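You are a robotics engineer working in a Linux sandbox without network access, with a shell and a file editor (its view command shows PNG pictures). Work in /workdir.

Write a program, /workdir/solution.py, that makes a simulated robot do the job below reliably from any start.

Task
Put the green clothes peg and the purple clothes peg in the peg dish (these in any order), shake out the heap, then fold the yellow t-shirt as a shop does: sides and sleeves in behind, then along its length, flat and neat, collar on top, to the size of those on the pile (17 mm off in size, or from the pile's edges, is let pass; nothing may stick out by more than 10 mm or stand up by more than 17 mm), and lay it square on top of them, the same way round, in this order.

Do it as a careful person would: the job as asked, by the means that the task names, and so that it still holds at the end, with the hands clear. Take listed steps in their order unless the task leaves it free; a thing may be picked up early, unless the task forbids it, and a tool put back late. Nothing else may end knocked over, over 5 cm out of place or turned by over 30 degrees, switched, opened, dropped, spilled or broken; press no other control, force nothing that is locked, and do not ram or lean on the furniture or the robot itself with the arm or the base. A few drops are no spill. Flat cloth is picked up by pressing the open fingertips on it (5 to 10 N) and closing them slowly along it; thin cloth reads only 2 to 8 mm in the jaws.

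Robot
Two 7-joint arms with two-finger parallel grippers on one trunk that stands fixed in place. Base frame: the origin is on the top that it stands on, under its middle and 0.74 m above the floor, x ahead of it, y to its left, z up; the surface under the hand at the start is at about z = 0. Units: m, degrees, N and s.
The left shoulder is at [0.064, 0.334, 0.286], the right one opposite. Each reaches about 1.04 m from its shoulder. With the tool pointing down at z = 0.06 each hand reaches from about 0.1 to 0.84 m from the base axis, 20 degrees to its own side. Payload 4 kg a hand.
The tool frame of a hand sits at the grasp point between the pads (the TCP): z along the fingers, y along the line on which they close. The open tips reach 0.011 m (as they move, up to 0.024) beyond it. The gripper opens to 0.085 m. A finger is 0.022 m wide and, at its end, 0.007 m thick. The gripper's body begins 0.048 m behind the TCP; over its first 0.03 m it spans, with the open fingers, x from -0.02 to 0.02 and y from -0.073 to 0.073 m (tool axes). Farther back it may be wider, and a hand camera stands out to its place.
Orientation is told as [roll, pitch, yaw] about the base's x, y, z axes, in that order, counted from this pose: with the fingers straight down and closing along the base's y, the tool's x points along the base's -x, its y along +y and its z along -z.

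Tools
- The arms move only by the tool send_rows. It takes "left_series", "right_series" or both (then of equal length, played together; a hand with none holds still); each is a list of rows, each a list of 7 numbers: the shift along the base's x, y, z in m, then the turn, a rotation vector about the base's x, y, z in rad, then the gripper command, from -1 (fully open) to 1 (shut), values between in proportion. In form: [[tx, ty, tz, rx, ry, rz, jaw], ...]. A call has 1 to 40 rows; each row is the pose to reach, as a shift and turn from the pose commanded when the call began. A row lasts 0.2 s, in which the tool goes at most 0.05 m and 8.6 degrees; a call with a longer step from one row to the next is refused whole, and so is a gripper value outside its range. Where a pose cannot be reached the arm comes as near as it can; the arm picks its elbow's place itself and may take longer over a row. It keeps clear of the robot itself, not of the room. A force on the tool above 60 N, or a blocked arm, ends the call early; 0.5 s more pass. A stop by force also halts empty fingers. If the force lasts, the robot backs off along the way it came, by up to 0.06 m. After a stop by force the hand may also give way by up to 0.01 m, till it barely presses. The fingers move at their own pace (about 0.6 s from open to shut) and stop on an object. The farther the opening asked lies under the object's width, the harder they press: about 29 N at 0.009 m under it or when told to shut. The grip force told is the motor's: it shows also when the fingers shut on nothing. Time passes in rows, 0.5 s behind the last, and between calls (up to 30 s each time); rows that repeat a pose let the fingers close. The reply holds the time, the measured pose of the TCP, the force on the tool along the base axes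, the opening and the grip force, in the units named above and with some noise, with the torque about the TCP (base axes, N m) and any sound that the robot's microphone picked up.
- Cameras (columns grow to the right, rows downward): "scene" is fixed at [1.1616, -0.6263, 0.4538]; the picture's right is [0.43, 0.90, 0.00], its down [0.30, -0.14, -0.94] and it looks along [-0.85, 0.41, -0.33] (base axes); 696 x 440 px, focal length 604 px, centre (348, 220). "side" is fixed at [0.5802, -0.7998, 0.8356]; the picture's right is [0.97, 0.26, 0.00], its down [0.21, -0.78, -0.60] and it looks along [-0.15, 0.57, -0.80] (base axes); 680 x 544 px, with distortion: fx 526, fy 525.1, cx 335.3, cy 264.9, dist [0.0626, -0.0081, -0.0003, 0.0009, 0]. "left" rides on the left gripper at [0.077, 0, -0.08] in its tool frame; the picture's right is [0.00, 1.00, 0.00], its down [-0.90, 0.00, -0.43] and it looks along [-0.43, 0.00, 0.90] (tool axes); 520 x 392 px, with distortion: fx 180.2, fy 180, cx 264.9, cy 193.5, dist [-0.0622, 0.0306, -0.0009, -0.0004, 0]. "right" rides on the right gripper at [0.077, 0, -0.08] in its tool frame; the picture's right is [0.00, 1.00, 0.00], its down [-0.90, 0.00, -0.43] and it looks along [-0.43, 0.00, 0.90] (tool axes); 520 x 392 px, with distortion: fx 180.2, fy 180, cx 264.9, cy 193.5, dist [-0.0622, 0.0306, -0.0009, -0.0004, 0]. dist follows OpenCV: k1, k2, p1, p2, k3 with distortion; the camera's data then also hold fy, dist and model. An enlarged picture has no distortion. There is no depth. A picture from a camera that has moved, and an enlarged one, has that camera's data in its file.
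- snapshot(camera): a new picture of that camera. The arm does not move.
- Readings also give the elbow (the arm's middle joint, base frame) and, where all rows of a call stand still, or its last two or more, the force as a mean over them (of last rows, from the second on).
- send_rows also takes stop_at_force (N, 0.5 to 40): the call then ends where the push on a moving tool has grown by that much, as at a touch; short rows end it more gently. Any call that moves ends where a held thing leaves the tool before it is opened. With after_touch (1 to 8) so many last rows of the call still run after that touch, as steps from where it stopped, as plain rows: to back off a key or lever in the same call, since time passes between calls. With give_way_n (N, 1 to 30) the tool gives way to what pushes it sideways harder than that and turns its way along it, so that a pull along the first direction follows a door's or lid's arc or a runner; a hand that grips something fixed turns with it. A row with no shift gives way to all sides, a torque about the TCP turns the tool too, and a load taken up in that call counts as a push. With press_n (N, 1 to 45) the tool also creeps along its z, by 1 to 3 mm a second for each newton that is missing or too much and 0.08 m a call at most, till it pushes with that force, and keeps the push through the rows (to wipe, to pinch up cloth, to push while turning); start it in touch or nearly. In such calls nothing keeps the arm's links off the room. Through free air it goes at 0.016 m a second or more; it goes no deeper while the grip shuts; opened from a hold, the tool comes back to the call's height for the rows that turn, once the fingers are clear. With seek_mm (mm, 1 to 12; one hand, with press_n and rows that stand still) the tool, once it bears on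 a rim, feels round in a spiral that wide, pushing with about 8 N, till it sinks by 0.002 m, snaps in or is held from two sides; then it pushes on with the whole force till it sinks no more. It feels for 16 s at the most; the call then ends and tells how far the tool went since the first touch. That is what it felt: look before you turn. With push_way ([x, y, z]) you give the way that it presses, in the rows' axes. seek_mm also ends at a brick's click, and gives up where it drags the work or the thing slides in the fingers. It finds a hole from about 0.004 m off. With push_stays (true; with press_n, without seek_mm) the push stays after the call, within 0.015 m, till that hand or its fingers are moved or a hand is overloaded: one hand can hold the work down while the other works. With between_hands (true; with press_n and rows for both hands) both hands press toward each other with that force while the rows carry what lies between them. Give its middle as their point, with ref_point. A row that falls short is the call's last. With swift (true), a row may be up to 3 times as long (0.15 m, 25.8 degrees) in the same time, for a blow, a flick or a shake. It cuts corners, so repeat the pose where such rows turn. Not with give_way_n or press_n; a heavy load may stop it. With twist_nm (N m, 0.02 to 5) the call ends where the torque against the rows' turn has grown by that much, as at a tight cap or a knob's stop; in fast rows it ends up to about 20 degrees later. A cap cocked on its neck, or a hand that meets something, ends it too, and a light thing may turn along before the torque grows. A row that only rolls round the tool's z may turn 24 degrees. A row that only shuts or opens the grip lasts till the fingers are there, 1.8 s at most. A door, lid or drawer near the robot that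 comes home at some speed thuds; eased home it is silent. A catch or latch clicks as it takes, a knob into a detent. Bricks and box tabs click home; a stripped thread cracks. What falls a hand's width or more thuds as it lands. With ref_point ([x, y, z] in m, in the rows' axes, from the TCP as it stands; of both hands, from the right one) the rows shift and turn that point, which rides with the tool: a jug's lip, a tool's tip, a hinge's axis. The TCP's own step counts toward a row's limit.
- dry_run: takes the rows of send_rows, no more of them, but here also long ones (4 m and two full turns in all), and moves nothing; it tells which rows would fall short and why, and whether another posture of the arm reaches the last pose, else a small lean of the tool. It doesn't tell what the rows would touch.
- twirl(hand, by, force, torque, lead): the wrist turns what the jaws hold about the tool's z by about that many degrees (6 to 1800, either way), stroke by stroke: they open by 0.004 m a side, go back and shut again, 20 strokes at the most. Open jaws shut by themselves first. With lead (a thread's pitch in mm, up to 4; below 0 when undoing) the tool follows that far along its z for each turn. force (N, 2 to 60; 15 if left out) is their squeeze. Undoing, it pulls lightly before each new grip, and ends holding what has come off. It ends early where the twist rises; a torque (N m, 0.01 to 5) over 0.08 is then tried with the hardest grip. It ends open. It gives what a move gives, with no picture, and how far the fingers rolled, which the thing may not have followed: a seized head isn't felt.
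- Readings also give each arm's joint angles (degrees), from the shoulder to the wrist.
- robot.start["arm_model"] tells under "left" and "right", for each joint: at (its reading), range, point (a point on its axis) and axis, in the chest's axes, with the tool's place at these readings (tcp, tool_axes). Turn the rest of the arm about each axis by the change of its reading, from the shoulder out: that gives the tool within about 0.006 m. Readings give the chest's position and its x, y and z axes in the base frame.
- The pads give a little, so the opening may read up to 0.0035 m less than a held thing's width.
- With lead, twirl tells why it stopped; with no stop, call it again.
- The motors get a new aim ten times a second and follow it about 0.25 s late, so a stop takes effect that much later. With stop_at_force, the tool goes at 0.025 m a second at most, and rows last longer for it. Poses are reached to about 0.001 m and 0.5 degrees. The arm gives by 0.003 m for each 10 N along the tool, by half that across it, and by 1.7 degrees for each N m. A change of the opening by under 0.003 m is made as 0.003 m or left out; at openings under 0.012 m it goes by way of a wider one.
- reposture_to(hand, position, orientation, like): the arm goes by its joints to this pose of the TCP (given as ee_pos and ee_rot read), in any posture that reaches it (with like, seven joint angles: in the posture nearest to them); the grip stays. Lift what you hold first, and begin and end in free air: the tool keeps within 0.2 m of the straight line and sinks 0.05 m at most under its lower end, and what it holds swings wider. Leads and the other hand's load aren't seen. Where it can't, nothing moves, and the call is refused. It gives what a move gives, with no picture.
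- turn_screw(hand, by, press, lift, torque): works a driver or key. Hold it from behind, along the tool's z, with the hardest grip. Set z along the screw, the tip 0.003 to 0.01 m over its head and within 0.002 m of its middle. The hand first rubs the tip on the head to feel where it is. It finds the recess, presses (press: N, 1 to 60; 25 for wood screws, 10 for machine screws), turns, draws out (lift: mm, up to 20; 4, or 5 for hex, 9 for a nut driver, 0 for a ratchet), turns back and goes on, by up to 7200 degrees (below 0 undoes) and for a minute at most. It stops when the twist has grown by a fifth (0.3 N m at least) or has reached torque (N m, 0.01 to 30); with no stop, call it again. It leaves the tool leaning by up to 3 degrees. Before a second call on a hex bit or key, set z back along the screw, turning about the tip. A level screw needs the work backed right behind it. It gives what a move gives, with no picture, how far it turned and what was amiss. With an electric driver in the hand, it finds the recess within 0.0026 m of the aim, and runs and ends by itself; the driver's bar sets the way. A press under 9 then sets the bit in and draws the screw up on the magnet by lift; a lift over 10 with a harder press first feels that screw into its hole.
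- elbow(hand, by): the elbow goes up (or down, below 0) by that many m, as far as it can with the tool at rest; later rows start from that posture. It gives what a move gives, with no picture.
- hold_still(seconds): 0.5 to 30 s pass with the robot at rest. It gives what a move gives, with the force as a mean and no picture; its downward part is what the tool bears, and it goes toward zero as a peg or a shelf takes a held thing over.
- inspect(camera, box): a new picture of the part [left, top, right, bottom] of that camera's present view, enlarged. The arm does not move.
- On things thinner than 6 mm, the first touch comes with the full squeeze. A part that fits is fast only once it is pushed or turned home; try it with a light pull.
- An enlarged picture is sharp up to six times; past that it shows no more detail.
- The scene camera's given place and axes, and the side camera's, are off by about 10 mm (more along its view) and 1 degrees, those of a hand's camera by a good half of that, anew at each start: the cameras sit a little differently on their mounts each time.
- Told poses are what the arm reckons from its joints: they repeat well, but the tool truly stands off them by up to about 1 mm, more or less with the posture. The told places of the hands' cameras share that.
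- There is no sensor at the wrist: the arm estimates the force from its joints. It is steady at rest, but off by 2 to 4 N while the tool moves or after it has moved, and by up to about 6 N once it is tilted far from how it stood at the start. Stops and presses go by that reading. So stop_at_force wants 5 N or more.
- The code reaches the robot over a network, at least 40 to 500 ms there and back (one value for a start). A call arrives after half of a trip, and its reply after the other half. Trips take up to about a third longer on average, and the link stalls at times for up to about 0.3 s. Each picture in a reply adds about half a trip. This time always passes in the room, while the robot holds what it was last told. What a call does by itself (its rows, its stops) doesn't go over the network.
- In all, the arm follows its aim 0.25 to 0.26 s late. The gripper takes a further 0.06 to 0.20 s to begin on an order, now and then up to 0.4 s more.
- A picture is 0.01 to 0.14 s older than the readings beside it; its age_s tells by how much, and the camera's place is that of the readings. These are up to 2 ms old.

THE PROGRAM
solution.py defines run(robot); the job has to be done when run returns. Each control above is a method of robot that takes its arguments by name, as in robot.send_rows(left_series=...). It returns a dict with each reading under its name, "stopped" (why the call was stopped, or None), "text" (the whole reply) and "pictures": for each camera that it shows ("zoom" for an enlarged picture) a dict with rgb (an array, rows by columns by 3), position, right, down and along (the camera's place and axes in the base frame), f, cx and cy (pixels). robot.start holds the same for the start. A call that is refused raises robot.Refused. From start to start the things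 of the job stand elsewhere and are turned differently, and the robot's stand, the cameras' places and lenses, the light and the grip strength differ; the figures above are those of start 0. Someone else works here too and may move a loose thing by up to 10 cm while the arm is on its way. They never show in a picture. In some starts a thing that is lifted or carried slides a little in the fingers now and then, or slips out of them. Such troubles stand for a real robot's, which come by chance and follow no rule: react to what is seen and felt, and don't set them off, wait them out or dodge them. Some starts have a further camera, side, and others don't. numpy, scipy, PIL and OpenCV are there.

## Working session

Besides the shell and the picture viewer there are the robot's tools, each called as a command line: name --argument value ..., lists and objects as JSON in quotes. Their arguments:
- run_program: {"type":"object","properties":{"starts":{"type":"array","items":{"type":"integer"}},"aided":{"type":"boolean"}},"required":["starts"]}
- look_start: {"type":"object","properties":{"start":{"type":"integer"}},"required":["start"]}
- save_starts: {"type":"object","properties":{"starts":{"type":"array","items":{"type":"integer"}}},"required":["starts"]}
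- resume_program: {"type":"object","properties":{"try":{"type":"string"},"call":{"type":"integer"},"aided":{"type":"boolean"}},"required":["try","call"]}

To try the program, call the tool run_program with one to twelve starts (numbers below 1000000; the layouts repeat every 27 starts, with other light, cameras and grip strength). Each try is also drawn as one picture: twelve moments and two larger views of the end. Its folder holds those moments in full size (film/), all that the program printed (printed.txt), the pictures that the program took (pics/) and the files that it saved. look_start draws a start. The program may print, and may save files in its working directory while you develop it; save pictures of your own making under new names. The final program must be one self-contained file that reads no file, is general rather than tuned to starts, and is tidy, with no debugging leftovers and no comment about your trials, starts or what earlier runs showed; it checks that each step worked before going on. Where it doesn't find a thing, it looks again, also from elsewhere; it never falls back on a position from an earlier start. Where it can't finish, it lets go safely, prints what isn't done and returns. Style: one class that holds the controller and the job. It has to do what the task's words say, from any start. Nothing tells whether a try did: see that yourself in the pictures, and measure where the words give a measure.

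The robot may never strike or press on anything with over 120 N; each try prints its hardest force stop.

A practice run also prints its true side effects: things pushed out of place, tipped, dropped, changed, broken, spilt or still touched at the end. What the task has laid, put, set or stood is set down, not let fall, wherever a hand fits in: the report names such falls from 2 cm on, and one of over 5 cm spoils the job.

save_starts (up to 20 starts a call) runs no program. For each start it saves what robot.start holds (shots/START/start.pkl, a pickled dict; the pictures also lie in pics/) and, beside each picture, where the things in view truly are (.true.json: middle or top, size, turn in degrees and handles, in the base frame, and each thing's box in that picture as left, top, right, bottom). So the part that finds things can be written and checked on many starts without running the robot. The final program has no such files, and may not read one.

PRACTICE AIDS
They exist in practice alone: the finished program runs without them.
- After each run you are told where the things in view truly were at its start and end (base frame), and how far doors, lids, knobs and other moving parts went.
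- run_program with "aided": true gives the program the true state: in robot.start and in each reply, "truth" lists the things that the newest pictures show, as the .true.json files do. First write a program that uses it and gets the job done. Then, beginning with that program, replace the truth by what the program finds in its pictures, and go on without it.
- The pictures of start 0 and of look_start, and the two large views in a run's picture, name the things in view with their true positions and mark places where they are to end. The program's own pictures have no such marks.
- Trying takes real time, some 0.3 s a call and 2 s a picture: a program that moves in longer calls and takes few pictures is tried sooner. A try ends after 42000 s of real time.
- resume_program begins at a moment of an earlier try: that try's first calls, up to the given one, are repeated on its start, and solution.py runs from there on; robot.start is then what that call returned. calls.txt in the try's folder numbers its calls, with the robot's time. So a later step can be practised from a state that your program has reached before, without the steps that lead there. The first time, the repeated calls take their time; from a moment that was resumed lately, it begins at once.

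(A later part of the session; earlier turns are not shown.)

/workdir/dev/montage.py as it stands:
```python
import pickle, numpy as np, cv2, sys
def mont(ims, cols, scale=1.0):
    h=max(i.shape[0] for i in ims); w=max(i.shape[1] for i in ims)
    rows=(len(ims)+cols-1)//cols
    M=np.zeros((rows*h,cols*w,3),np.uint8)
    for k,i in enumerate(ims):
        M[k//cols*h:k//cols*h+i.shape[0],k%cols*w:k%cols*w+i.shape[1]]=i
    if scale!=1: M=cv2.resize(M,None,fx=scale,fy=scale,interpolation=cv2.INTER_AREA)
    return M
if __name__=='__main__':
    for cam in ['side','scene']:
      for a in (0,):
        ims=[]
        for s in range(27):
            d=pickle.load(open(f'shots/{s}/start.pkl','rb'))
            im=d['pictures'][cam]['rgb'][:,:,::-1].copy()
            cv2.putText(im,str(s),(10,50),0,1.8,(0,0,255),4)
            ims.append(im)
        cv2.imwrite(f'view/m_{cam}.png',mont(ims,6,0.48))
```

```bash
cd /workdir; cat src/f_cloth.py src/y_dev.py src/z_run.py
```

```text
    # ------------------------------------------------------------ cloth in the hands

    def top_at(self, grip, gap, margin=0.003):
        """The height of what lies under the cloth where fingers so far open come down on a grip."""
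        fingers = outer(grip, along(np.array([0, -gap / 2]) + CORNERS[[0, 1, 2, 3, 0]] * (0.022, gap + 0.016), 0.01))
        knuckles = outer(grip, np.array([0, -gap / 2]) + CORNERS * (0.03, gap + 0.06))
        if box_distance(self.pile, PILE, np.vstack([fingers, knuckles])).min() < margin:
            return PILE_TOP
        return BOARD_TOP if box_distance(self.board, BOARD, fingers).min() < margin else 0.0

    def cleared(self, grips, inset=INSET):
        """The grips, moved into the cloth till the fingers stand on the counter and clear of the board."""
        return [next((shifted for shifted in (moved(grip, 0, y) for y in np.arange(0, 0.06, 0.002))
                      if self.on_counter(shifted[:2]) and not self.top_at(shifted, inset + 0.01, 0.006)), grip) for grip in grips]

    def holds_cloth(self, hands):
        return all(self.reading[hand + '_finger_gap'] > 0.0009 for hand in hands)

    def lies_as_seen(self, hand, grip, outline):
        """Whether the hand above a grip sees the cloth's edge where the outline has it."""
        cells = raster(grip, 0.09, 0.001)
        colour, seen = self.view(self.picture(hand), cells, self.top_at(grip, INSET) + 0.005)
        cloth = closed(opened(tinted(colour, 'yellow'), 2), 4)
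        off = ndimage.distance_transform_edt(cloth) + ndimage.distance_transform_edt(~cloth)
        near = outline[np.linalg.norm(outline - outer(grip, (0, -0.02)), axis=1) < 0.035]
        column, row = np.int32((near - cells[0, 0]) * 1000).T
        off = off[row, column][seen[row, column]]
        self.say('edge', hand, len(off), np.median(off) if len(off) else None)  # DEV
        return len(off) < 5 or np.median(off) < 11

    def pinch(self, path, grips, outline, inset=INSET, tilt=0):
        """Takes the cloth at the start of a path: the outer finger, lower by `tilt`, gathers its edge against the inner one."""
        own = {hand: min(grips, key=lambda grip: np.linalg.norm(grip[:2] - p[:2])) for hand, p in path[0].items()}
        gap = inset + 0.01
        start = ease({hand: changed(p, xy=outer(own[hand], (0, -gap / 3)), lean=toward(own[hand][2]) * tilt)
                      for hand, p in path[0].items()}, True)[1]

        def jaws(opening, up):
            return {hand: resting(changed(p, xy=outer(own[hand], (0, -opening / 2 - 0.001)), gap=opening),
                                  self.top_at(own[hand], gap) + up)
                    for hand, p in start.items()}

        self.home()
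        if not (self.approach([jaws(gap, 0)] + path[1:], 0.08, gap)
                and all(self.lies_as_seen(hand, grip, outline) for hand, grip in own.items())):
            return False
        if self.move([ease(jaws(gap, 0.03))[1]]) and self.move([jaws(gap, 0)] * 2, 0.012):
            self.move([jaws(gap * part, 0) for part in (0.7, 0.4, 0.15, 0, 0)])
            if self.holds_cloth(own):
                return True
        self.move([jaws(gap, 0.006)] * 2 + [jaws(gap, 0.06)], 0.03)
        return False

    def release(self, hands, way, z, wipe=0.01, gap=0.024):
        """Opens the fingers, strokes the edge that they held toward the heading `way`, presses it down to z and rises."""
        apart, level = {}, {}
        for hand in hands:
            p = self.at[hand]
            out = np.r_[toward(way + wrap(2 * (p[5] + 90 - way)) / 2), 0]
            apart[hand] = resting(changed(p, out * gap / 2, gap=gap), p[2])
            level[hand] = changed(apart[hand], out * wipe, lean=(0, 0))
        level = ease(level, True)[1]
        self.move([apart, apart, level, {hand: resting(p, z) for hand, p in level.items()}], 0.02, persist=1)
        self.move([ease(self.shifted(hands, z=z + rise))[1] for rise in (0.03, 0.08)], 0.03, persist=1)

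    # ------------------------------------------------------------ spreading the shirt

    def shirt_in(self, picture, z):
        """The shirt's outline, its hem if that shows, and whether its print shows. None unless it is all in view."""
        cells = raster(self.places['yellow'], 0.42, 0.001)
        colour, seen = self.view(picture, cells, z)
        yellow = largest(closed(opened(tinted(colour, 'yellow') & self.on_counter(cells, -0.1), 3), 4))
        if yellow.sum() < 8000:
            return None
        hull = cv2.fillConvexPoly(np.zeros(seen.shape, 'u1'), cv2.convexHull(cv2.findNonZero(np.uint8(yellow))), 1) > 0
        printed = opened((tinted(colour, 'green') | tinted(colour, 'blue') | tinted(colour, 'red')) & hull
                         & ((box_distance(self.board, BOARD, cells) > 0.01) | (z > PILE_TOP)), 2)
        mask = ndimage.binary_fill_holes(largest(closed(yellow | printed, 4)))
        self.places['yellow'] = np.array(cv2.minEnclosingCircle(np.float32(cells[mask]))[0])
        if (ndimage.binary_dilation(mask, iterations=3) & ~seen).any():
            return None
        outline = outline_of(mask, cells)
        self.dev_view(colour, cells, outline); self.last = picture  # DEV
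        return outline, find_hem(outline, colour, cells), (printed & mask).sum() > 100

    def see_shirt(self, half, z=0.005):
        return self.find('yellow', half, z, lambda picture: self.shirt_in(picture, z))

    def clearance(self, points):
        """How far points on the counter are from the board and from the robot's feet."""
        return np.min([box_distance(self.board, BOARD, points), *(np.linalg.norm(points - foot, axis=-1) - 0.05 for foot in FEET)], 0)

    def room_for(self, shape, drop, grips):
        """For each heading a cost and the frame in which a shape, and grips on it, have most room on the counter."""
        def ledge(points):
            return -box_distance(self.counter, self.counter_size, points)

        middle = np.array([0, shape[:, 1].mean()])
        body = np.vstack([along(shape, 0.03), along(shape * [0.45, 1], 0.06)])
        swept = np.vstack([body, [(x, drop + 0.05) for x in (-0.15, 0, 0.15)]])
        centres = raster((0.4, 0), 0.45, 0.01).reshape(-1, 2)
        centres = centres[(self.clearance(centres) > 0.12) & (ledge(centres) > 0.1) & (centres[:, 0] > 0.12)]
        for angle in range(-180, 180, 15):
            on = [centres[:, None] + outer(np.array([0, 0, angle]), points - middle) for points in (swept, body, grips)]
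            margin = np.min([self.clearance(on[0]).min(1), self.clearance(on[2]).min(1) - 0.02, ledge(on[1]).min(1) + 0.04, ledge(on[2]).min(1)], 0)
            cramped = np.maximum(0.27 - np.linalg.norm(on[2], axis=-1), 0).max(1)
            far = np.maximum(np.linalg.norm(on[0][:, -2], axis=-1) - 0.6, 0)
            k = (np.minimum(margin, 0.03) - 0.1 * (cramped + far) - 0.02 * np.linalg.norm(centres - [0.38, 0], axis=1)).argmax()
            yield 40 * max(0.025 - margin[k], 0), moved(np.array([*centres[k], angle]), *-middle)

    def plan_sites(self):
        """Notes where the shirt could lie to be folded, by how much room there is and how well the arms get at it."""
        self.sites = []
        for cost, site in sorted(self.room_for(SHIRT, LENGTH, mirrored([(0.165, 0), (0.235, 0.31)])), key=lambda found: found[0]):
            outline = along(outer(site, SHIRT), 0.002)
            packet = moved(site, 0, LENGTH - PILE[1] / 2)
            works = [side_tracks(site, side_grips(outline, site, side), side * PILE[0] / 2) for side in (-1, 1)]
            works += [length_tracks(site, end_grips(outline, site, 0.146, INSET), LENGTH - PILE[1]),
                      [track[5:] for track in lay_tracks(hem_grips(outline, along(outer(site, [(-HEM / 2, 0), (HEM / 2, 0)]), 0.002)),
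                                                         moved(site, 0, INSET), HEM - 0.028, LENGTH - INSET, 0.47)]]
            limit = min([found[0] for found in self.sites] + [12]) + 2
            for tracks in works:
                if cost < limit:
                    cost += share([track[::2] for track in tracks], firm=() if tracks is works[-1] else (0,))[0]
            if cost < limit:
                cost += min(self.plan_stack(packet_outline(packet), packet)[0], 5) / 3
                self.sites.append((cost, site))
        self.sites.sort(key=lambda found: found[0])
        self.say('sites', [(round(c, 2), s.round(3).tolist()) for c, s in self.sites])  # DEV

    def plan_lay(self, options, span, drop, height):
        """Cost, path, grips and site of the easiest of several lays, each given by a cost, grips and a site."""
        best = np.inf, None, None, None
        for cost, grips, site in sorted(options, key=lambda option: option[0]):
            if cost < min(best[0], 12):
                more, path = share(lay_tracks(grips, site, span, drop, height))
                best = min(best, (cost + more, path, grips, site), key=lambda found: found[0])
        self.say('lay', best[0], best[2], best[3])  # DEV
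        return best

    def draw_out(self, path, site, widest, shake):
        """Lifts the pinched shirt, pulls it taut between the hands, shakes it and draws it out on the counter."""
        lifted = self.move(path[1:4], 0.04, persist=1) and self.holds_cloth(HANDS)
        across = unit(path[3]['left'][:2] - path[3]['right'][:2])

        def apart(poses, span):
            middle = (poses['left'][:2] + poses['right'][:2]) / 2
            return ease({hand: changed(poses[hand], xy=middle + across * side * span / 2, lean=(0, 0))
                         for hand, side in zip(HANDS, (1, -1))})[1]

        if lifted:
            self.move([apart(path[3], widest)], 0.02, stop_at_force=5)
        span = np.linalg.norm(self.at['left'][:2] - self.at['right'][:2]) - 0.012
        self.say('span', span + 0.012)  # DEV
        top = apart(path[3], span)
        self.move([top])
        if lifted and shake:
            down = {hand: changed(p, (*-toward(site[2]) * 0.04, -0.07)) for hand, p in top.items()}
            self.move([down, top] * 3 + [top] * 2, swift=True)
        self.dev_shot(top['left'][:3] / 2 + top['right'][:3] / 2 - [0, 0, 0.22], 0.65)  # DEV
        self.move([apart(poses, span) for poses in path[5:-1]], 0.035, persist=2)
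        self.release(HANDS, site[2] + 180, 0.004, 0.025)

    def fetch(self, outline, goal):
        """Pulls the shirt with one hand a stretch toward a place where both hands reach it."""
        tip = outline[np.linalg.norm(outline - goal, axis=1).argmin()]
        grip = min(self.cleared(tip_grips(outline, 0)), key=lambda grip: np.linalg.norm(grip[:2] - tip))
        way = unit(goal - grip[:2]) * np.clip(np.linalg.norm(goal - grip[:2]), 0.08, 0.2)
        cost, path = share([[pose(grip[:2] + way * k, z, grip[2]) for k, z in ((0, 0), (0.2, 0.03), (1, 0.03), (1, 0.005))]])
        self.say('fetch', cost, grip, way)  # DEV
        if cost < 3 and self.pinch(path, [grip], outline, INSET + 0.004):
            self.move(path[1:], 0.03, persist=1)
            self.release(path[0], grip[2] + 180, 0.004, 0.025)
            self.places['yellow'] = self.places['yellow'] + way / 2

    def spread(self):
        """Shakes the shirt out and lays it flat, face down. Gives its outline and its frame."""
        half, tries, slack = 0.2, 0, 0.013
        for attempt in range(9):
            outline, hem, face_up = self.see_shirt(half)
            shirt = fit_shirt(outline)
            edge = along(SHIRT, 0.01)
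            off, body = np.abs(depth_in(outline, outer(shirt, edge))), np.abs(edge[:, 0]) < 0.165
            self.say('shirt', shirt, 'body', np.percentile(off[body], (50, 90, 100)), 'sleeves', off[~body & (edge[:, 0] < 0)].max(), off[~body & (edge[:, 0] > 0)].max(), 'hem', hem is not None, 'up', face_up, sorted(DEBUG)[:2]); DEBUG.clear()  # DEV
            self.dev_frame(shirt); self.keep()  # DEV
            if not face_up and np.percentile(off[body], 90) < slack and off[body].max() < 2.5 * slack and off.max() < 0.09:
                return outline, shirt
            if np.percentile(off[body], 70) < 0.02:
                hem = stretch_between(outline, *outer(shirt, [(-HEM / 2, 0), (HEM / 2, 0)]))
            by_hem = hem is not None and len(hem) > 100
            if by_hem:
                grips = self.cleared(hem_grips(outline, hem))[::-1 if face_up else 1]
                cost, path, grips, site = self.plan_lay([(cost, grips, moved(site, 0, INSET)) for cost, site in self.sites],
                                                        HEM - 0.028, LENGTH - INSET, 0.47)
            else:
                grips, goal = self.cleared(tip_grips(outline, tries // 2), INSET + 0.004), self.sites[0][1]
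                cost, path, grips, site = self.plan_lay(
                    [(cost + abs(wrap(site[2] - goal[2])) / 90 + 2 * swap, grips[::-1] if swap else grips, site) for swap in (0, 1)
                     for cost, site in self.room_for(DRAPED, 0.30, mirrored([(0.16, 0.31), (0.2, 0.0)]))], 0.42, 0.30, 0.42)
                tries += 1
            if path is None or ease({hand: changed(p, lean=(0, 0)) for hand, p in path[0].items()}, True)[0] > 1.2:
                self.fetch(outline, outer(self.sites[0][1], (0, LENGTH / 2)))
                half, tries = 0.3, 0
            elif self.pinch(path, grips, outline, INSET + 0.004 * (not by_hem)):
                slack += 0.003 * by_hem
                self.draw_out(path, site, HEM - 0.012 if by_hem else 0.48, not by_hem)
                half, self.places['yellow'] = 0.3, outer(site, (0, 0.19 if by_hem else 0.12))
        raise RuntimeError('the shirt does not lie flat')

    # ------------------------------------------------------------ folding it

    def fold(self, tracks, grips, outline, tilt, z):
        """Pinches the cloth, carries it along the tracks and lets it go. False if it could not be taken."""
        cost, path = share(tracks)
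        self.say('fold', cost, grips)  # DEV
        if cost > 4 or not self.pinch(path, grips, outline, 0.022, tilt):
            return False
        self.move(path[1:], 0.035, persist=1)
        if tilt: self.dev_shot([*self.places['yellow'], 0.03], 0.5)  # DEV
        self.release(path[0], grips[0][2], z)
        return True

    def fold_side(self, outline, shirt, side, line, other=-1):
        """Folds one side and its sleeve in; the shirt's left edge is at x = `other`. Gives the new outline and frame."""
        edge = along(np.maximum(SHIRT, (other, 0)), 0.01)
        for _ in range(4):
            grips = [grip for grip in self.cleared(side_grips(outline, shirt, side)) if side * (inner(shirt, grip[:2])[0] - line) > 0.008]
            if not grips:
                return outline, shirt
            self.fold(side_tracks(shirt, grips, line), grips, outline, 0, self.knob('side_z', 0.002) + 0.002 * (side > 0))
            outline = self.see_shirt(0.28)[0]
            shirt = fit_edges(outline, shirt, edge[(side * edge[:, 0] < 0.07) & (np.abs(edge[:, 0]) < 0.165)])
            x, y = inner(shirt, outline).T  # DEV
            self.dev_frame(shirt); self.say('side', side, line, shirt, [np.round((x[np.abs(y - k) < 0.005].min(), x[np.abs(y - k) < 0.005].max()), 4).tolist() for k in (0.02, 0.1, 0.2, 0.28, 0.34, 0.38)]); self.keep()  # DEV
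        raise RuntimeError('a side of the shirt cannot be folded in')

    def fold_length(self, outline, shirt):
        """Folds the hem up behind the shoulders. Gives the new outline."""
        for _ in range(3):
            strip, size = straighten(shirt, outline, (0.1, 0.8))
            y = inner(strip, outline)[:, 1]
            grips = self.cleared(end_grips(outline, strip, 0.146, 0.022))
            self.dev_stereo(0.01)  # DEV
            self.say('strip', strip, size, np.percentile(y, 4))  # DEV
            if self.fold(length_tracks(strip, grips, (np.percentile(y, 4) + y.max() - 0.018) / 2), grips, outline, 3, 0.005):
                self.places['yellow'] = outer(strip, (0, 0.11))
                outline = self.see_shirt(0.18, 0.012)[0]
                self.dev_stereo(0.02)  # DEV
                self.say('folded', inner(strip, outline).min(0), inner(strip, outline).max(0))  # DEV
                return outline
            outline = self.see_shirt(0.28)[0]
        raise RuntimeError('the shirt cannot be folded along its length')

    def plan_stack(self, outline, packet):
        """Cost, path and grips of the easiest way to take the folded shirt by its fold and turn it over onto the pile."""
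        deep = self.knob('deep', 0.038)
        grips, best = end_grips(outline, packet, self.knob('apart', 0.124), deep), (np.inf, None)
        goal = outer(self.pile, (0, deep + 0.012 - PILE[1] / 2))
        for turn in wrap(self.pile[2] + 180 - packet[2]) + np.array([0, -360, 360]):
            if abs(turn) < 230:
                best = min(best, share(hang_tracks(grips, packet, goal, turn, self.knob('flat', 20))), key=lambda found: found[0])
        return *best, grips

    def swing(self, packet, limit):
        """Turns the folded shirt on the counter under two fingertips if it is then easier to take. Gives its heading."""
        best = limit, None, packet
        for turn, shift in itertools.product((-120, -60, 60, 120), (-0.04, -0.1)):
            goal = moved(packet, 0, shift, turn)
            if self.clearance(goal[:2]) > 0.15 and abs(wrap(self.pile[2] + 180 - goal[2])) < 100:
                middle = moved(packet, 0, 0.7 * shift, 0.3 * turn)
                cost, path = share([[pose(frame, 0.004, frame[2] + 90, OPEN) for frame in (packet, middle, goal)]], firm=(0, 1, 2))
                cost += abs(turn) / 200 + self.plan_stack(packet_outline(goal), goal)[0]
                best = min(best, (cost, path, goal), key=lambda found: found[0])
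        cost, path, goal = best
        self.say('swing', limit, cost, packet, goal)  # DEV
        if path and self.approach(path, 0.07, OPEN):
            path = [{hand: resting(p, 0.004) for hand, p in poses.items()} for poses in path]
            self.move(path[:1], 0.015)
            self.move(path, 0.012)
            self.move([self.shifted(path[0], z=0.08)], 0.02)
            self.places['yellow'] = goal[:2]
        return goal[2]

    def stack(self, outline, shirt):
        self.find('blue', 0.24, PILE_TOP, self.measure_pile)
        packet = packet_of(outline, shirt[2])[0]
        cost = self.plan_stack(outline, packet)[0]
        if cost > self.knob('swing', 3):
            shirt = np.array([0, 0, self.swing(packet, cost + self.knob('urge', 0))])
            outline = self.see_shirt(0.18, 0.012)[0]
            self.dev_stereo(0.02)  # DEV
        for _ in range(3):
            packet, size = packet_of(outline, shirt[2])
            cost, path, grips = self.plan_stack(outline, packet)
            self.say('packet', packet, size, cost); self.keep()  # DEV
            if self.pinch(path, grips, outline, self.knob('deep', 0.038), 10):
                self.dev_shot([*packet[:2], 0.03], 0.35)  # DEV
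                self.move(path[1:-5], 0.035, persist=1)
                self.dev_shot(path[-6]['left'][:3] / 2 + path[-6]['right'][:3] / 2 - [0, 0, 0.12], 0.45)  # DEV
                self.move(path[-5:], 0.03, persist=1)
                self.dev_shot([*self.pile[:2], 0.06], 0.35)  # DEV
                self.release(HANDS, self.pile[2] + 180, PILE_TOP + self.knob('top_z', 0), self.knob('wipe2', 0.015))
                self.places['yellow'] = self.pile[:2]
                for spots in [(0.085, y) for y in (-0.085, -0.02, 0.05)], [(0.02, y) for y in (-0.09, -0.04, 0.01, 0.055)], None:  # DEV
                    outline = self.see_shirt(0.18, PILE_TOP + 0.02)[0]  # DEV
                    packet, size = packet_of(outline, self.pile[2])  # DEV
                    self.say('placed', inner(self.pile, packet[:2]), wrap(packet[2] - self.pile[2]), size, inner(self.pile, outline).min(0), inner(self.pile, outline).max(0)); self.keep()  # DEV
                    self.dev_stereo(PILE_TOP + 0.025)  # DEV
                    if spots: self.pat(spots)  # DEV
                return
            outline = self.see_shirt(0.18, 0.012)[0]
        raise RuntimeError('the folded shirt cannot be taken up')

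    def pat(self, spots):  # DEV
        track = [pose(outer(self.pile, (0, y)), PILE_TOP + z, self.pile[2] + 90, gap) for gap, y in spots for z in (0.045, 0.007, 0.045)]  # DEV
        path = share([track], firm=range(len(track)))[1]  # DEV
        self.approach(path, 0.04, spots[0][0])  # DEV
        for k in range(0, len(path), 3): self.move([path[max(k - 1, 0)], path[k], path[k + 1], path[k + 1]], 0.025)  # DEV
        self.move([self.shifted(path[0], z=0.14)], 0.025)  # DEV

    def fold_shirt(self):
        self.plan_sites()
        outline, shirt = self.spread()
        line = self.knob('line', 0.082)
        outline, shirt = self.fold_side(outline, shirt, -1, -line)
        x, y = inner(shirt, outline).T
        first = np.median([x[np.abs(y - level) < 0.005].min() for level in np.arange(0.03, 0.38, 0.02)])
        outline, shirt = self.fold_side(outline, shirt, 1, line + np.clip(first + line + 0.002, -0.008, 0.008), first)
        self.stack(self.fold_length(outline, shirt), shirt)

    def dev_start(self):  # DEV
        import time, os  # DEV
        self.t0, self.log, self.clock = time.time(), open('log.txt', 'w'), time.time  # DEV
        np.set_printoptions(suppress=True, precision=4, linewidth=250, legacy='1.25')  # DEV
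        try: self.number = int(os.getcwd().split('start')[-1])  # DEV
        except ValueError: self.number = 0  # DEV
        self.variant = self.number // 27 % 6  # DEV
        self.has_side = 'side' in self.robot.start['pictures']  # DEV
        self.cams = {k: {a: b for a, b in v.items() if a != 'rgb'} for k, v in self.robot.start['pictures'].items() if k in ('side', 'scene')}  # DEV
    def knob(self, name, default):  # DEV
        return KNOBS[name][self.variant] if name in KNOBS else default  # DEV
    def say(self, *words):  # DEV
        print(f"[{self.clock() - self.t0:.0f}s t={self.reading['time']}]", *words, file=self.log, flush=True)  # DEV
    def say_move(self, hands, short, n):  # DEV
        r = self.reading; import inspect  # DEV
        self.say('  ', inspect.stack()[2].function, n, *[f"{h[0]} {np.round(self.at[h], 3).tolist()} F{r[h + '_wrist_force']} g{r[h + '_finger_gap']} J{np.int32(r[h + '_joint angles']).tolist()}" for h in hands], *([ 'SHORT', (r['stopped'] or '')[:160], [r[h + '_ee_pos'] for h in hands], [l[:250] for l in r['text'].split('\n') if 'reach' in l or 'angles' in l]] if short else []))  # DEV
    def keep(self):  # DEV
        import pickle  # DEV
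        pickle.dump({k: v for k, v in vars(self).items() if k not in ('robot', 'reading', 'log', 'clock', 't0', 'drawn', 'last')}, open(f"state_{self.reading['time']:.0f}.pkl", 'wb'))  # DEV
    def dev_shot(self, point, size, names=('side', 'scene')):  # DEV
        for name, c in self.cams.items():  # DEV
            if name not in names: continue  # DEV
            ray = (np.array(point) - c['position']) @ np.array([c['right'], c['down'], c['along']]).T  # DEV
            u, v, h = c['cx'] + c['f'] * ray[0] / ray[2], c['cy'] + c['f'] * ray[1] / ray[2], c['f'] * size / 2 / ray[2]  # DEV
            box = np.clip([u - h, v - 0.8 * h, u + h, v + 0.8 * h], 0, [2 * c['cx'] - 25, 2 * c['cy'] - 25] * 2)  # DEV
            try: r = self.robot.inspect(camera=name, box=[int(k) for k in box])  # DEV
            except self.robot.Refused as e: self.say('no shot', e); continue  # DEV
            cv2.imwrite(f"v_{self.reading['time']:06.1f}_{name}.jpg", r['pictures']['zoom']['rgb'][..., ::-1])  # DEV
            truth = [t for t in r.get('truth') or [] if 'yellow' in str(t.get('name'))]  # DEV
            if truth and name == 'scene': self.say('TRUTH', {k: v for k, v in truth[0].items() if k not in ('name', 'box', 'boxes')})  # DEV
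    def dev_view(self, colour, cells, outline):  # DEV
        self.drawn = np.ascontiguousarray(np.uint8(np.clip(colour * 110, 0, 255))[..., ::-1]), cells[0, 0], f"v_{self.reading['time']:06.1f}_a.jpg"; self.outline = outline  # DEV
        cv2.polylines(self.drawn[0], [np.int32((outline - cells[0, 0]) * 1000)], True, (0, 0, 255), 1); cv2.imwrite(self.drawn[2], self.drawn[0][::-1])  # DEV
        self.dev_shot([*self.places['yellow'], 0.03], 0.1 + np.ptp(outline, axis=0).max())  # DEV
    def dev_frame(self, frame):  # DEV
        cv2.polylines(self.drawn[0], [np.int32((outer(frame, SHIRT) - self.drawn[1]) * 1000)], True, (255, 255, 0), 1); cv2.imwrite(self.drawn[2], self.drawn[0][::-1])  # DEV
    def dev_stereo(self, z):  # DEV
        import pickle  # DEV
        hand = self.last['hand']; cells = raster(self.places['yellow'], 0.2 if z > 0.015 else 0.28, 0.002); p = self.at[hand]  # DEV
        way = min((-1, 1), key=lambda k: arm_model(hand, changed(p, k * 0.07 * tool_axes(p)[:, 1])[None])[0][0])  # DEV
        self.move([{hand: changed(p, way * 0.07 * tool_axes(p)[:, 1])}])  # DEV
        pickle.dump(([self.last, self.picture(hand, cells, z)], self.fix[hand], self.outline, self.pile, z), open(f"stereo_{self.reading['time']:06.1f}.pkl", 'wb'))  # DEV

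    # ------------------------------------------------------------ the job

    def run(self):
        try:
            self.home()
            self.survey()
            self.find('blue', 0.24, PILE_TOP, self.measure_pile)
            self.keep()  # DEV
            try: self.tidy_pegs()  # DEV
            except RuntimeError as e: print('PEGS', e)  # DEV
            self.keep()  # DEV
            self.fold_shirt()
            self.go(REST)
        except RuntimeError as trouble:
            print('Not done:', trouble)
        print(f'took {self.clock() - self.t0:.0f} s', '.' * 1300)  # DEV


KNOBS = dict(swing=[3] * 5 + [0], urge=[0] * 5 + [9], apart=[0.124, 0.11, 0.124, 0.11, 0.136, 0.10], deep=[0.038, 0.046, 0.046, 0.038, 0.054, 0.032], flat=[20, 20, 40, 40, 30, 30], wipe2=[0.015, 0.015, 0.015, 0.005, 0.025, 0.01], top_z=[0, 0.004, 0.004, 0.008, 0.006, 0.002], side_z=[0.002, 0.005, 0.005, 0.008, 0.004, 0.008], line=[0.082, 0.082, 0.083, 0.084, 0.084, 0.082])  # DEV


def run(robot):
    ShirtFolder(robot).run()
```

```bash
cd /workdir; cat dev/lg dev/rev.py dev/ed.py dev/tr.py dev/sites.py dev/layouts.py dev/mock.py dev/lib.py | head -400; ls runs/015_start163 | head -40
```

```text
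#!/bin/bash
for r in "$@"; do echo "== $r"; grep -E -v '^\[[0-9]*s t=[0-9.]*\]    ' /workdir/runs/$r/log.txt | grep -E -v 'TRUTH|sites|calibr|survey|counter|\] (dish|pegs|put|pile)' | sed 's/array//g; s/  */ /g' | cut -c1-${W:-210}; grep SHORT /workdir/runs/$r/log.txt | sed 's/  */ /g' | cut -c1-420; done
"""rev.py run [kinds] [from] [to]: montage of the dev pictures of a try"""
import sys,glob,cv2,numpy as np
sys.path.insert(0,'/workdir/dev')
from montage import mont
def cell(f,w=400,h=330):
    im=cv2.imread(f)
    if f.endswith('_a.jpg'):
        b,g,r=np.moveaxis(np.int32(im),2,0); red=cv2.erode(np.uint8((b<.55*g)&(g>.66*r)&(g>50)),np.ones((9,9)))>0; y,x=np.nonzero(red)
        if len(x): cx,cy=(x.min()+x.max())//2,(y.min()+y.max())//2; r=max(np.ptp(x),np.ptp(y))//2+40; im=cv2.getRectSubPix(im,(int(2*r*w/h),int(2*r)),(float(cx),float(cy)))
    k=min(w/im.shape[1],h/im.shape[0]); im=cv2.resize(im,None,fx=k,fy=k,interpolation=cv2.INTER_AREA); out=np.zeros((h,w,3),'u1'); out[:im.shape[0],:im.shape[1]]=im[:h,:w]
    cv2.putText(out,f.split('/')[-2].split('start')[1]+' '+f.split('/')[-1][2:-4],(3,14),0,.5,(255,255,255),1); return out
def files(run,kinds='a,side,scene',t0=0,t1=9999):
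    return [f for f in sorted(glob.glob(f'/workdir/runs/{run}/v_*.jpg')) if f[:-4].split('_')[-1] in kinds.split(',') and float(t0)<=float(f.split('/')[-1].split('_')[1])<=float(t1)]
def out(fs,cols=4,w=400,h=330): cv2.imwrite('/workdir/view/cat.png',mont([cell(f,w,h) for f in fs],cols,1))
if __name__=='__main__':
    fs=[f for r in sys.argv[1].split(',') for f in files(r,*sys.argv[2:])]; print(len(fs)); out(fs,5 if len(fs)>16 else 4,*((360,300) if len(fs)>16 else (400,330)))
import re
D='/workdir/src/d_things.py'; F='/workdir/src/f_cloth.py'; B='/workdir/src/b_arms.py'; J='/workdir/src/e_job.py'; Z='/workdir/src/z_run.py'; Y='/workdir/src/y_dev.py'; V='/workdir/src/c_vision.py'
def sub(f,a,b,n=1):
    s=open(f).read(); assert a in s,(f,a); open(f,'w').write(s.replace(a,b) if n==0 else s.replace(a,b,n))
def cut(f,a,b,new):
    s=open(f).read(); i=s.index(a); j=s.index(b,i) if b else len(s); open(f,'w').write(s[:i]+new+s[j:])
def knobs(text):
    s=open(Z).read(); open(Z,'w').write(re.sub(r'KNOBS = .*','KNOBS = dict('+text+')  # DEV',s))
"""tr.py run...: true corners of the shirt in its own frame at each dev shot"""
import sys,re,ast,numpy as np
np.set_printoptions(suppress=True,precision=0,linewidth=220)
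for run in sys.argv[1:]:
    print('==',run); L=[l for l in open(f'/workdir/runs/{run}/log.txt') if 'TRUTH' in l]
    for l in L[-12:]:
        t=re.search(r't=([\d.]+)',l)[1]; d=ast.literal_eval(l[l.index('{'):]); o=np.array(d['own_corners']); n=np.array(d['neck']); c=np.array(d['centre'])
        print(t,'top %3.0f mean %3.0f'%(d['top_z']*1e3,c[2]*1e3),'hem gap %3.0f'%(np.linalg.norm(o[0]-o[1])*1e3),'cuff gap %3.0f'%(np.linalg.norm(o[2]-o[3])*1e3),'hem-neck %3.0f'%(np.linalg.norm(o[:2].mean(0)-n)*1e3),'z',o[:,2]*1e3,int(n[2]*1e3),'open',d['lies_open'])
from layouts import *
def leans(path,grips):
    o=[]
    for h,p in path[0].items():
        g=min(grips,key=lambda g:np.linalg.norm(g[:2]-p[:2])); o.append('%d/%d'%(p[3:5]@toward(g[2]),abs(p[3:5]@toward(g[2]+90))))
    return ' '.join(o)
def work(n):
    j=layout(n); j.variant=0; t=time.time(); j.plan_sites(); t=time.time()-t
    out=[]
    for c,site in j.sites[:2]:
        outline=along(outer(site,SHIRT),.002); s=[]
        for side in(-1,1):
            g=side_grips(outline,site,side); s.append(leans(share(side_tracks(site,g,side*.085))[1],g))
        g=end_grips(outline,site,.146,.022); s.append(leans(share(length_tracks(site,g,.21))[1],g))
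        pk=moved(site,0,.325); z,p,g=j.plan_stack(along(outer(pk,CORNERS[[0,1,2,3,0]]*PILE),.002),pk); s.append(leans(p,g)+' Z%.1f'%z)
        G=outer(site,mirrored([(0.155,0),(.235,.31)]))
        out.append('c%.1f A%d board %.0f ledge %.0f [%s]'%(c,site[2],box_distance(j.board,BOARD,G).min()*1e3,-box_distance(j.counter,j.counter_size,G).max()*1e3,' | '.join(s)))
    print(n,'%.0fs'%t,' ;; '.join(out),flush=True)
    return draw(j,[(outer(s,SHIRT),c) for (_,s),c in zip(j.sites[1::-1] if len(j.sites)>1 else j.sites,((160,60,160),(255,255,0)))],[(j.heap,(255,0,0))],str(n))
if __name__=='__main__':
    from multiprocessing import Pool
    ns=[int(a) for a in sys.argv[1:]] or range(27)
    show(Pool(2).map(work,ns,1),min(7,len(ns)),0.9 if len(ns)>6 else 1.3)
"""approximate counters and true boards of all layouts, for offline planning"""
from lib import *
FAR={1:.675,3:.765,6:.68,7:.57,9:.665,10:.775,11:.675,12:.76,13:.855,17:.785,18:.785,21:.572,22:.785,23:.665,25:.655,26:.567}
TURN={0:(-45,.825,-.255),2:(-45,.915,-.455),15:(-45,.82,-.36),16:(-45,.78,-.27),19:(-45,.775,-.44),20:(-45,.77,-.40),4:(45,.845,-.38),5:(45,.82,-.51),8:(45,.885,-.39),14:(45,.79,-.40),24:(45,.865,-.51)}
def layout(n):
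    n%=27; T=things(n); a,far,right=TURN.get(n) or (0,FAR[n],-.406)
    j=object.__new__(ShirtFolder); j.say=lambda *a:None
    j.counter=np.array([*(toward(a)*(far-.55)+toward(a+90)*(right+.4)),a]); j.counter_size=np.array([.8,1.1])
    fr=lambda t:np.array([*t['centre'][:2],t['yaw']+90])
    b=T.get('laundry board'); p=T.get('folded blue t-shirt')
    j.board=fr(b) if b else moved(fr(p),0,-.051) if p else {13:np.array([.70,-.21,90.]),16:np.array([.30,-.46,48.])}[n]
    j.pile=moved(j.board,.002,.051); j.pile_size=np.array(PILE); j.dish=moved(j.board,.057,-.13,90)
    j.heap=np.array(T['yellow t-shirt']['own_corners'])[:,:2]; j.at={h:p.copy() for h,p in REST.items()}; j.places={}
    return j
def draw(j,polys,dots=(),label=''):
    im=np.full((260,300,3),40,'u1'); px=lambda P:np.int32(np.c_[150-np.array(P)[...,1].ravel()*190,215-np.array(P)[...,0].ravel()*190])
    cv2.fillPoly(im,[px(outer(j.counter,CORNERS*j.counter_size))],(130,130,130)); cv2.fillPoly(im,[px(outer(j.board,CORNERS*BOARD))],(120,70,30)); cv2.fillPoly(im,[px(outer(j.pile,CORNERS*PILE))],(50,120,255))
    for p in px([[0,0],[.06,.33],[.06,-.33]]): cv2.circle(im,p,9,(255,255,255),-1)
    for P,c in polys: cv2.polylines(im,[px(P)],True,c,1,cv2.LINE_AA)
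    for P,c in dots:
        for p in px(P): cv2.circle(im,p,2,c,-1)
    cv2.putText(im,label,(3,14),0,.45,(255,255,255),1); return im
"""whole cloth flow on a kinematic stand-in with ideal outlines"""
from layouts import *
from fake import Fake
import io
HEAP=np.array([(-.014,-.02),(0.01,-.022),(.03,.0),(.04,-.07),(.12,-.075),(.16,-.06),(.17,-.012),(.218,-.01),(.214,.03),(.20,.07),(.16,.06),(.12,.11),(.06,.09),(.01,.04),(-.012,.02),(-.014,-.02)])
def clipx(P,lo,hi): return np.c_[np.clip(P[:,0],lo,hi),P[:,1]]
def ol(P):
    cells=raster(P.mean(0),.45,.001); m=np.zeros(cells.shape[:2],'u1'); cv2.fillPoly(m,[np.int32((P-cells[0,0])*1000)],1); return outline_of(m>0,cells)
class Mock(ShirtFolder):
    def dev_start(s): s.variant=0; s.notes=[]; s.polys=[]; s.worst=0
    def say(s,*a): s.notes.append(a)
    def say_move(s,hands,short,n): pass
    def move(s,path,*a,**k):
        full=[dict(s.at)]
        for p in path: full.append({**full[-1],**p})
        e=strain(full)
        if e>0.018:
            import inspect; D=between(full); A={h:arm_model(h,np.array([d[h] for d in D])) for h in HANDS}; o=overlap(A['left'][1],A['right'][1]); q=(A['left'][0]+A['right'][0]+o).argmax()
            s.notes.append(('STRAIN',inspect.stack()[1].function,'%d/%d l%.0f r%.0f o%.0f'%(q,len(D),A['left'][0][q]*1e3,A['right'][0][q]*1e3,o[q]*1e3)))
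            if os.environ.get('V'): print(s.notes[-1],D[q])
        return super().move(path,*a,**k)
    def keep(s): pass
    def dev_shot(s,*a): pass
    def dev_frame(s,*a): pass
    def dev_stereo(s,*a): pass
    def find(s,*a): pass
    def picture(s,*a): pass
    def holds_cloth(s,h): return True
    def pinch(s,path,grips,*a): s.grips=grips; return super().pinch(path,grips,*a)
    def lies_as_seen(s,*a): return True
    def release(s,hands,way,z,*a):
        super().release(hands,way,z,*a)
        if z>.03: s.P=outer(s.pile,CORNERS*PILE)
    def see_shirt(s,half,z=0): s.look(s.places['yellow'],half); o=ol(s.P); s.polys.append(s.P); return o,(stretch_between(o,*s.hem) if s.hem is not None else None),s.up
    def draw_out(s,path,site,widest,shake):
        super().draw_out(path,site,widest,shake)
        if shake: s.P=outer(site,DRAPED); s.hem=outer(site,[(.17,.32),(-.17,.32)]); s.up=bool(np.linalg.norm(s.grips[0][:2])>np.linalg.norm(s.grips[1][:2]))
        else: s.F=moved(site,0,-INSET); s.P=outer(s.F,SHIRT); s.hem=None; s.up=False; s.n=0
    def swing(s,packet,limit):
        a=super().swing(packet,limit); s.P=outer(np.array([*s.places['yellow'],a]),inner(packet,s.P)); return a
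    def fetch(s,o,goal):
        p=s.places['yellow']; super().fetch(o,goal); d=(s.places['yellow']-p)*2; k=np.linalg.norm(s.P-s.grips[0][:2],axis=1)<.05; s.P=s.P+d*k[:,None]
    def fold(s,*a):
        r=super().fold(*a); s.n+=1
        s.P=outer(s.F,[clipx(SHIRT,-.092,1),clipx(SHIRT,-.092,.092),np.array([(-.092,0),(-.05,-.013),(.05,-.013),(.092,0),(.092,.21),(-.092,.21)]) if s.knob('way','B')[0]=='A' else np.clip(SHIRT,(-.092,.212),(.092,1))][s.n-1]); return r
def work(n):
    j=layout(n); m=Mock(Fake(n%27)); m.variant=n//27%6
    for k in('counter','counter_size','board','pile','pile_size','dish'): setattr(m,k,getattr(j,k))
    C,D=j.heap[2:]; m.P=outer(np.array([*D,heading(C-D)+90]),HEAP); m.hem=None; m.up=False; m.places={'yellow':(C+D)/2}; t=time.time()
    m.home()
    try: m.fold_shirt(); end='ok'
    except RuntimeError as e: end=str(e)
    out=[]
    for a in m.notes:
        if a[0]=='sites': out.append('S'+str([(float(c),int(s[2])) for c,s in a[1][:3]]))
        if a[0]=='lay': out.append('lay %.1f A%s'%(a[1],None if a[3] is None else int(a[3][2])))
        if a[0] in('fold','fetch'): out.append('%s %.1f'%a[:2])
        if a[0]=='swing': out.append('swing %.1f %.1f %d'%(a[1],a[2],a[4][2]-a[3][2]))
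        if a[0]=='packet': out.append('Z %.1f'%a[3])
        if a[0] in('STRAIN','REFUSED'): out.append('%s!%s'%a[1:3])
    print(n,int(j.counter[2]),end,'%.0fs'%(time.time()-t),'T%.0f'%m.robot.t,' | '.join(out),flush=True)
    cols=[(255,0,0),(255,160,0),(255,255,0),(0,255,0),(0,255,255),(255,0,255)]
    return draw(j,[(p,cols[min(i,5)]) for i,p in enumerate(m.polys)],[],str(n))
if __name__=='__main__':
    from multiprocessing import Pool
    ns=[int(a) for a in sys.argv[1:]] or range(27)
    show(Pool(2).map(work,ns,1),min(7,len(ns)),0.9 if len(ns)>6 else 1.3)
import sys,glob,json,os,pickle,time,numpy as np,cv2
sys.path.insert(0,'/workdir/dev')
from geo import load
from truths import things
from montage import mont
exec(compile(''.join(open(f).read() for f in sorted(glob.glob('/workdir/src/*.py'))),'solution.py','exec'),globals())
np.set_printoptions(suppress=True,precision=3,linewidth=220)
def show(ims,cols,scale=1,name='cat'): cv2.imwrite(f'/workdir/view/{name}.png',mont([np.ascontiguousarray(np.uint8(np.clip(i,0,255))[:,:,::-1]) for i in ims],cols,scale))
def pics(run,kind=None):
    out=[];hand=None
    for f in sorted(glob.glob(f'/workdir/runs/{run}/pics/*.png')):
        k=f[:-4].split('_')[-1]
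        if k in HANDS: hand=k
        if k in HANDS+('zoom',) and not f.split('/')[-1].startswith('000') and (kind is None or (k=='zoom')==(kind=='zoom')): out.append((f,hand))
    return out
def shot(fh,gap=OPEN): return {**load(fh[0]),'hand':fh[1],'gap':gap}
def job(run,k=0):
    j=object.__new__(ShirtFolder); fs=sorted(glob.glob(f'/workdir/runs/{run}/state_*.pkl'),key=lambda f:float(f.split('_')[-1][:-4])); vars(j).update(pickle.load(open(fs[k],'rb'))); j.say=lambda *a:None; return j
calls.txt
film
film.png
log.txt
pics
printed.txt
solution.py
state_134.pkl
state_168.pkl
state_228.pkl
state_279.pkl
state_309.pkl
state_333.pkl
state_356.pkl
state_380.pkl
state_405.pkl
state_67.pkl
v_0168.3_a.jpg
v_0168.3_scene.jpg
v_0168.3_side.jpg
v_0212.8_scene.jpg
v_0212.8_side.jpg
v_0228.2_a.jpg
v_0228.2_scene.jpg
v_0228.2_side.jpg
v_0263.2_scene.jpg
v_0263.2_side.jpg
v_0279.4_a.jpg
v_0279.4_scene.jpg
v_0279.4_side.jpg
v_0309.1_a.jpg
v_0309.1_scene.jpg
v_0309.1_side.jpg
v_0332.7_a.jpg
v_0332.7_scene.jpg
v_0332.7_side.jpg
v_0356.4_a.jpg
v_0356.4_scene.jpg
v_0356.4_side.jpg
v_0380.5_a.jpg
```

```bash
cd /workdir; W=260 dev/lg 015_start163 015_start63; python3 dev/rev.py 015_start163,015_start63 a
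```

```text
== 015_start163
[509s t=168.3] shirt [ 0.413 0.2753 317.7339] body [0.0939 0.2879 0.2931] sleeves 0.2093917924937875 0.28946531802724396 hem False up False [(2.6, 0.256, 0.206, 104, 117, 0.074), (2.98, 0.336, 0.247, 104, 102, 0.05)]
[518s t=168.3] lay 1.4305741235410356 [([ 0.6043, 0.2664, -170.8862]), ([0.4154, 0.2329, 9.1138])] [ 0.3807 0.0393 135. ]
[566s t=190.6] edge left 40 1.0
[567s t=190.6] edge right 41 1.0
[1244s t=208.6] span 0.48
[1846s t=228.2] shirt [ 0.1703 0.2423 320.4617] body [0.0031 0.122 0.1306] sleeves 0.060341034478086225 0.0698674807643209 hem True up True [(0.44, 0.308, 0.305, 106, 99, 0.089), (2.94, 0.318, 0.281, 99, 101, 0.007)]
[1851s t=228.2] lay 4.924702873259486 [([ 0.1013, 0.1185, -39.3853]), ([ 0.2789, 0.3308, -40.7125])] [ 0.641 0.1181 165. ]
[1896s t=252.3] edge left 40 3.1622776601683795
[1898s t=252.3] edge right 41 2.8284271247461903
[2109s t=262.3] span 0.298
[2434s t=279.4] shirt [ 0.6715 0.1015 164.0392] body [0.0022 0.01 0.0251] sleeves 0.013086858284482542 0.020064433924949707 hem True up False [(1.04, 0.318, 0.31, 98, 100, 0.046), (2.62, 0.31, 0.296, 78, 131, 0.01)]
[2434s t=279.4] fold 0.11147290614717167 [([ 0.3079, -0.0075, 74.0392])]
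[2459s t=293.6] edge left 41 1.4142135623730951
[2841s t=309.1] side -1 -0.082 [ 0.6682 0.1046 165.1303] [[-0.098, 0.1515], [-0.0903, 0.1579], [-0.0832, 0.1586], [-0.078, 0.2123], [-0.0742, 0.2362], [-0.0725, 0.1589]]
[2842s t=309.1] fold 1.4406918774912594 [([ 0.6721, 0.2439, 255.1303]), ([ 0.4079, 0.3888, 255.1303])]
[2866s t=320.2] edge left 47 2.23606797749979
[2868s t=320.2] edge right 40 2.699172818834085
[2997s t=332.7] side 1 0.08375020320228097 [ 0.6647 0.0925 161.6523] [[-0.0833, 0.1178], [-0.0824, 0.1671], [-0.0828, 0.162], [-0.081, 0.206], [-0.0817, 0.2208], [-0.0835, 0.1675]]
[2997s t=332.7] fold 1.6010898750733091 [([ 0.6711, 0.2459, 251.6523]), ([ 0.4161, 0.3803, 251.6523])]
[3022s t=343.7] edge left 39 6.4031242374328485
[3024s t=343.7] edge right 42 1.4142135623730951
[3159s t=356.4] side 1 0.08375020320228097 [ 0.6652 0.0934 161.6017] [[-0.0828, 0.1156], [-0.0819, 0.1682], [-0.084, 0.1625], [-0.0822, 0.2059], [-0.0819, 0.2174], [-0.0829, 0.1698]]
[3159s t=356.4] fold 1.5805411151076005 [([ 0.6661, 0.2496, 251.6017]), ([ 0.416 , 0.3794, 251.6017])]
[3185s t=367.5] edge left 38 3.1622776601683795
[3186s t=367.5] edge right 41 1.0
[3313s t=380.5] side 1 0.08375020320228097 [ 0.6665 0.0937 161.4415] [[-0.0822, 0.1121], [-0.0817, 0.1677], [-0.0834, 0.1627], [-0.0838, 0.2062], [-0.0813, 0.2172], [-0.0823, 0.1703]]
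[3313s t=380.5] fold 1.606518923650451 [([ 0.6657, 0.2485, 251.4415]), ([ 0.4189, 0.3798, 251.4415])]
[3345s t=392.1] edge left 37 2.8284271247461903
[3347s t=392.1] edge right 39 1.4142135623730951
[3489s t=405.0] side 1 0.08375020320228097 [ 0.6665 0.0936 161.3422] [[-0.0824, 0.1163], [-0.0821, 0.1675], [-0.0834, 0.163], [-0.0829, 0.2067], [-0.0823, 0.2193], [-0.083, 0.171]]
== 015_start63
[509s t=176.3] shirt [ 0.4234 0.3263 285.1215] body [0.0829 0.27 0.2797] sleeves 0.23706608229962153 0.2612166783989999 hem False up False [(2.73, 0.258, 0.208, 108, 117, 0.057), (2.86, 0.262, 0.206, 103, 138, 0.073)]
[515s t=176.3] lay 1.337751565850154 [([ 0.5754, 0.2705, -168.4449]), ([ 0.3874, 0.228 , 11.5551])] [ 0.3242 0.0189 120. ]
[563s t=196.8] edge left 40 1.0
[565s t=196.8] edge right 41 2.23606797749979
[1284s t=215.9] span 0.48000000000000004
[1858s t=234.9] shirt [ 0.1768 0.2597 307.2729] body [0.0038 0.1229 0.1323] sleeves 0.05519204598952433 0.07604972406900344 hem True up True [(0.46, 0.312, 0.305, 106, 94, 0.146), (2.8, 0.302, 0.265, 94, 112, 0.013)]
[1861s t=234.9] lay 5.31623924235075 [([ 0.0803, 0.1545, -53.477 ]), ([ 0.3018, 0.3206, -54.4905])] [ 0.631 0.1281 165. ]
[1906s t=259.8] edge left 39 2.23606797749979
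[1908s t=259.8] edge right 42 2.23606797749979
[2153s t=270.5] span 0.29799999999999993
[2461s t=287.2] shirt [ 0.6539 0.1182 166.2905] body [0.0023 0.0056 0.0099] sleeves 0.01050324249952346 0.044693035100602685 hem True up False [(0.45, 0.32, 0.315, 95, 95, 0.096), (2.3, 0.27, 0.259, 98, 132, 0.04)]
[2462s t=287.2] fold 0.11841468373861702 [([ 0.6035, -0.0173, 76.2905]), ([ 0.2866, -0.0096, 76.2905])]
[2490s t=304.2] edge left 41 1.0
[2491s t=304.2] edge right 39 7.615773105863909
[2697s t=315.7] side -1 -0.083 [ 0.6549 0.1215 167.0806] [[-0.1648, 0.1552], [-0.159, 0.157], [-0.16, 0.1593], [-0.2115, 0.1808], [-0.2312, 0.2044], [-0.178, 0.1769]]
[2698s t=315.7] fold 0.11821725033949197 [([ 0.6053, -0.0157, 77.0806]), ([ 0.2954, -0.0069, 77.0806])]
[2761s t=331.5] edge left 37 1.4142135623730951
[2765s t=331.5] edge right 39 7.0710678118654755
[2937s t=343.2] side -1 -0.083 [ 0.6548 0.1212 166.993 ] [[-0.1652, 0.1553], [-0.1591, 0.1569], [-0.1603, 0.1592], [-0.2138, 0.1805], [-0.2296, 0.2041], [-0.1791, 0.1785]]
[2938s t=343.2] fold 0.11814795575721754 [([ 0.606 , -0.0165, 76.993 ]), ([ 0.299 , -0.0084, 76.993 ])]
[2968s t=358.8] edge left 37 1.4142135623730951
[2970s t=358.8] edge right 39 7.211102550927978
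[3106s t=370.6] side -1 -0.083 [ 0.655 0.1215 167.0792] [[-0.1645, 0.1552], [-0.1583, 0.1569], [-0.16, 0.1592], [-0.2146, 0.1804], [-0.2296, 0.2042], [-0.1789, 0.1769]]
[3106s t=370.6] fold 0.11799344944543538 [([ 0.6042, -0.0151, 77.0792]), ([ 0.3068, -0.0082, 77.0792])]
[3136s t=386.0] edge left 36 1.4142135623730951
[3138s t=386.0] edge right 40 6.708203932499369
[3267s t=397.6] side -1 -0.083 [ 0.655 0.1208 167.2507] [[-0.1644, 0.1556], [-0.1578, 0.1567], [-0.161, 0.1592], [-0.2158, 0.1814], [-0.2312, 0.205], [-0.1806, 0.1771]]
15
```

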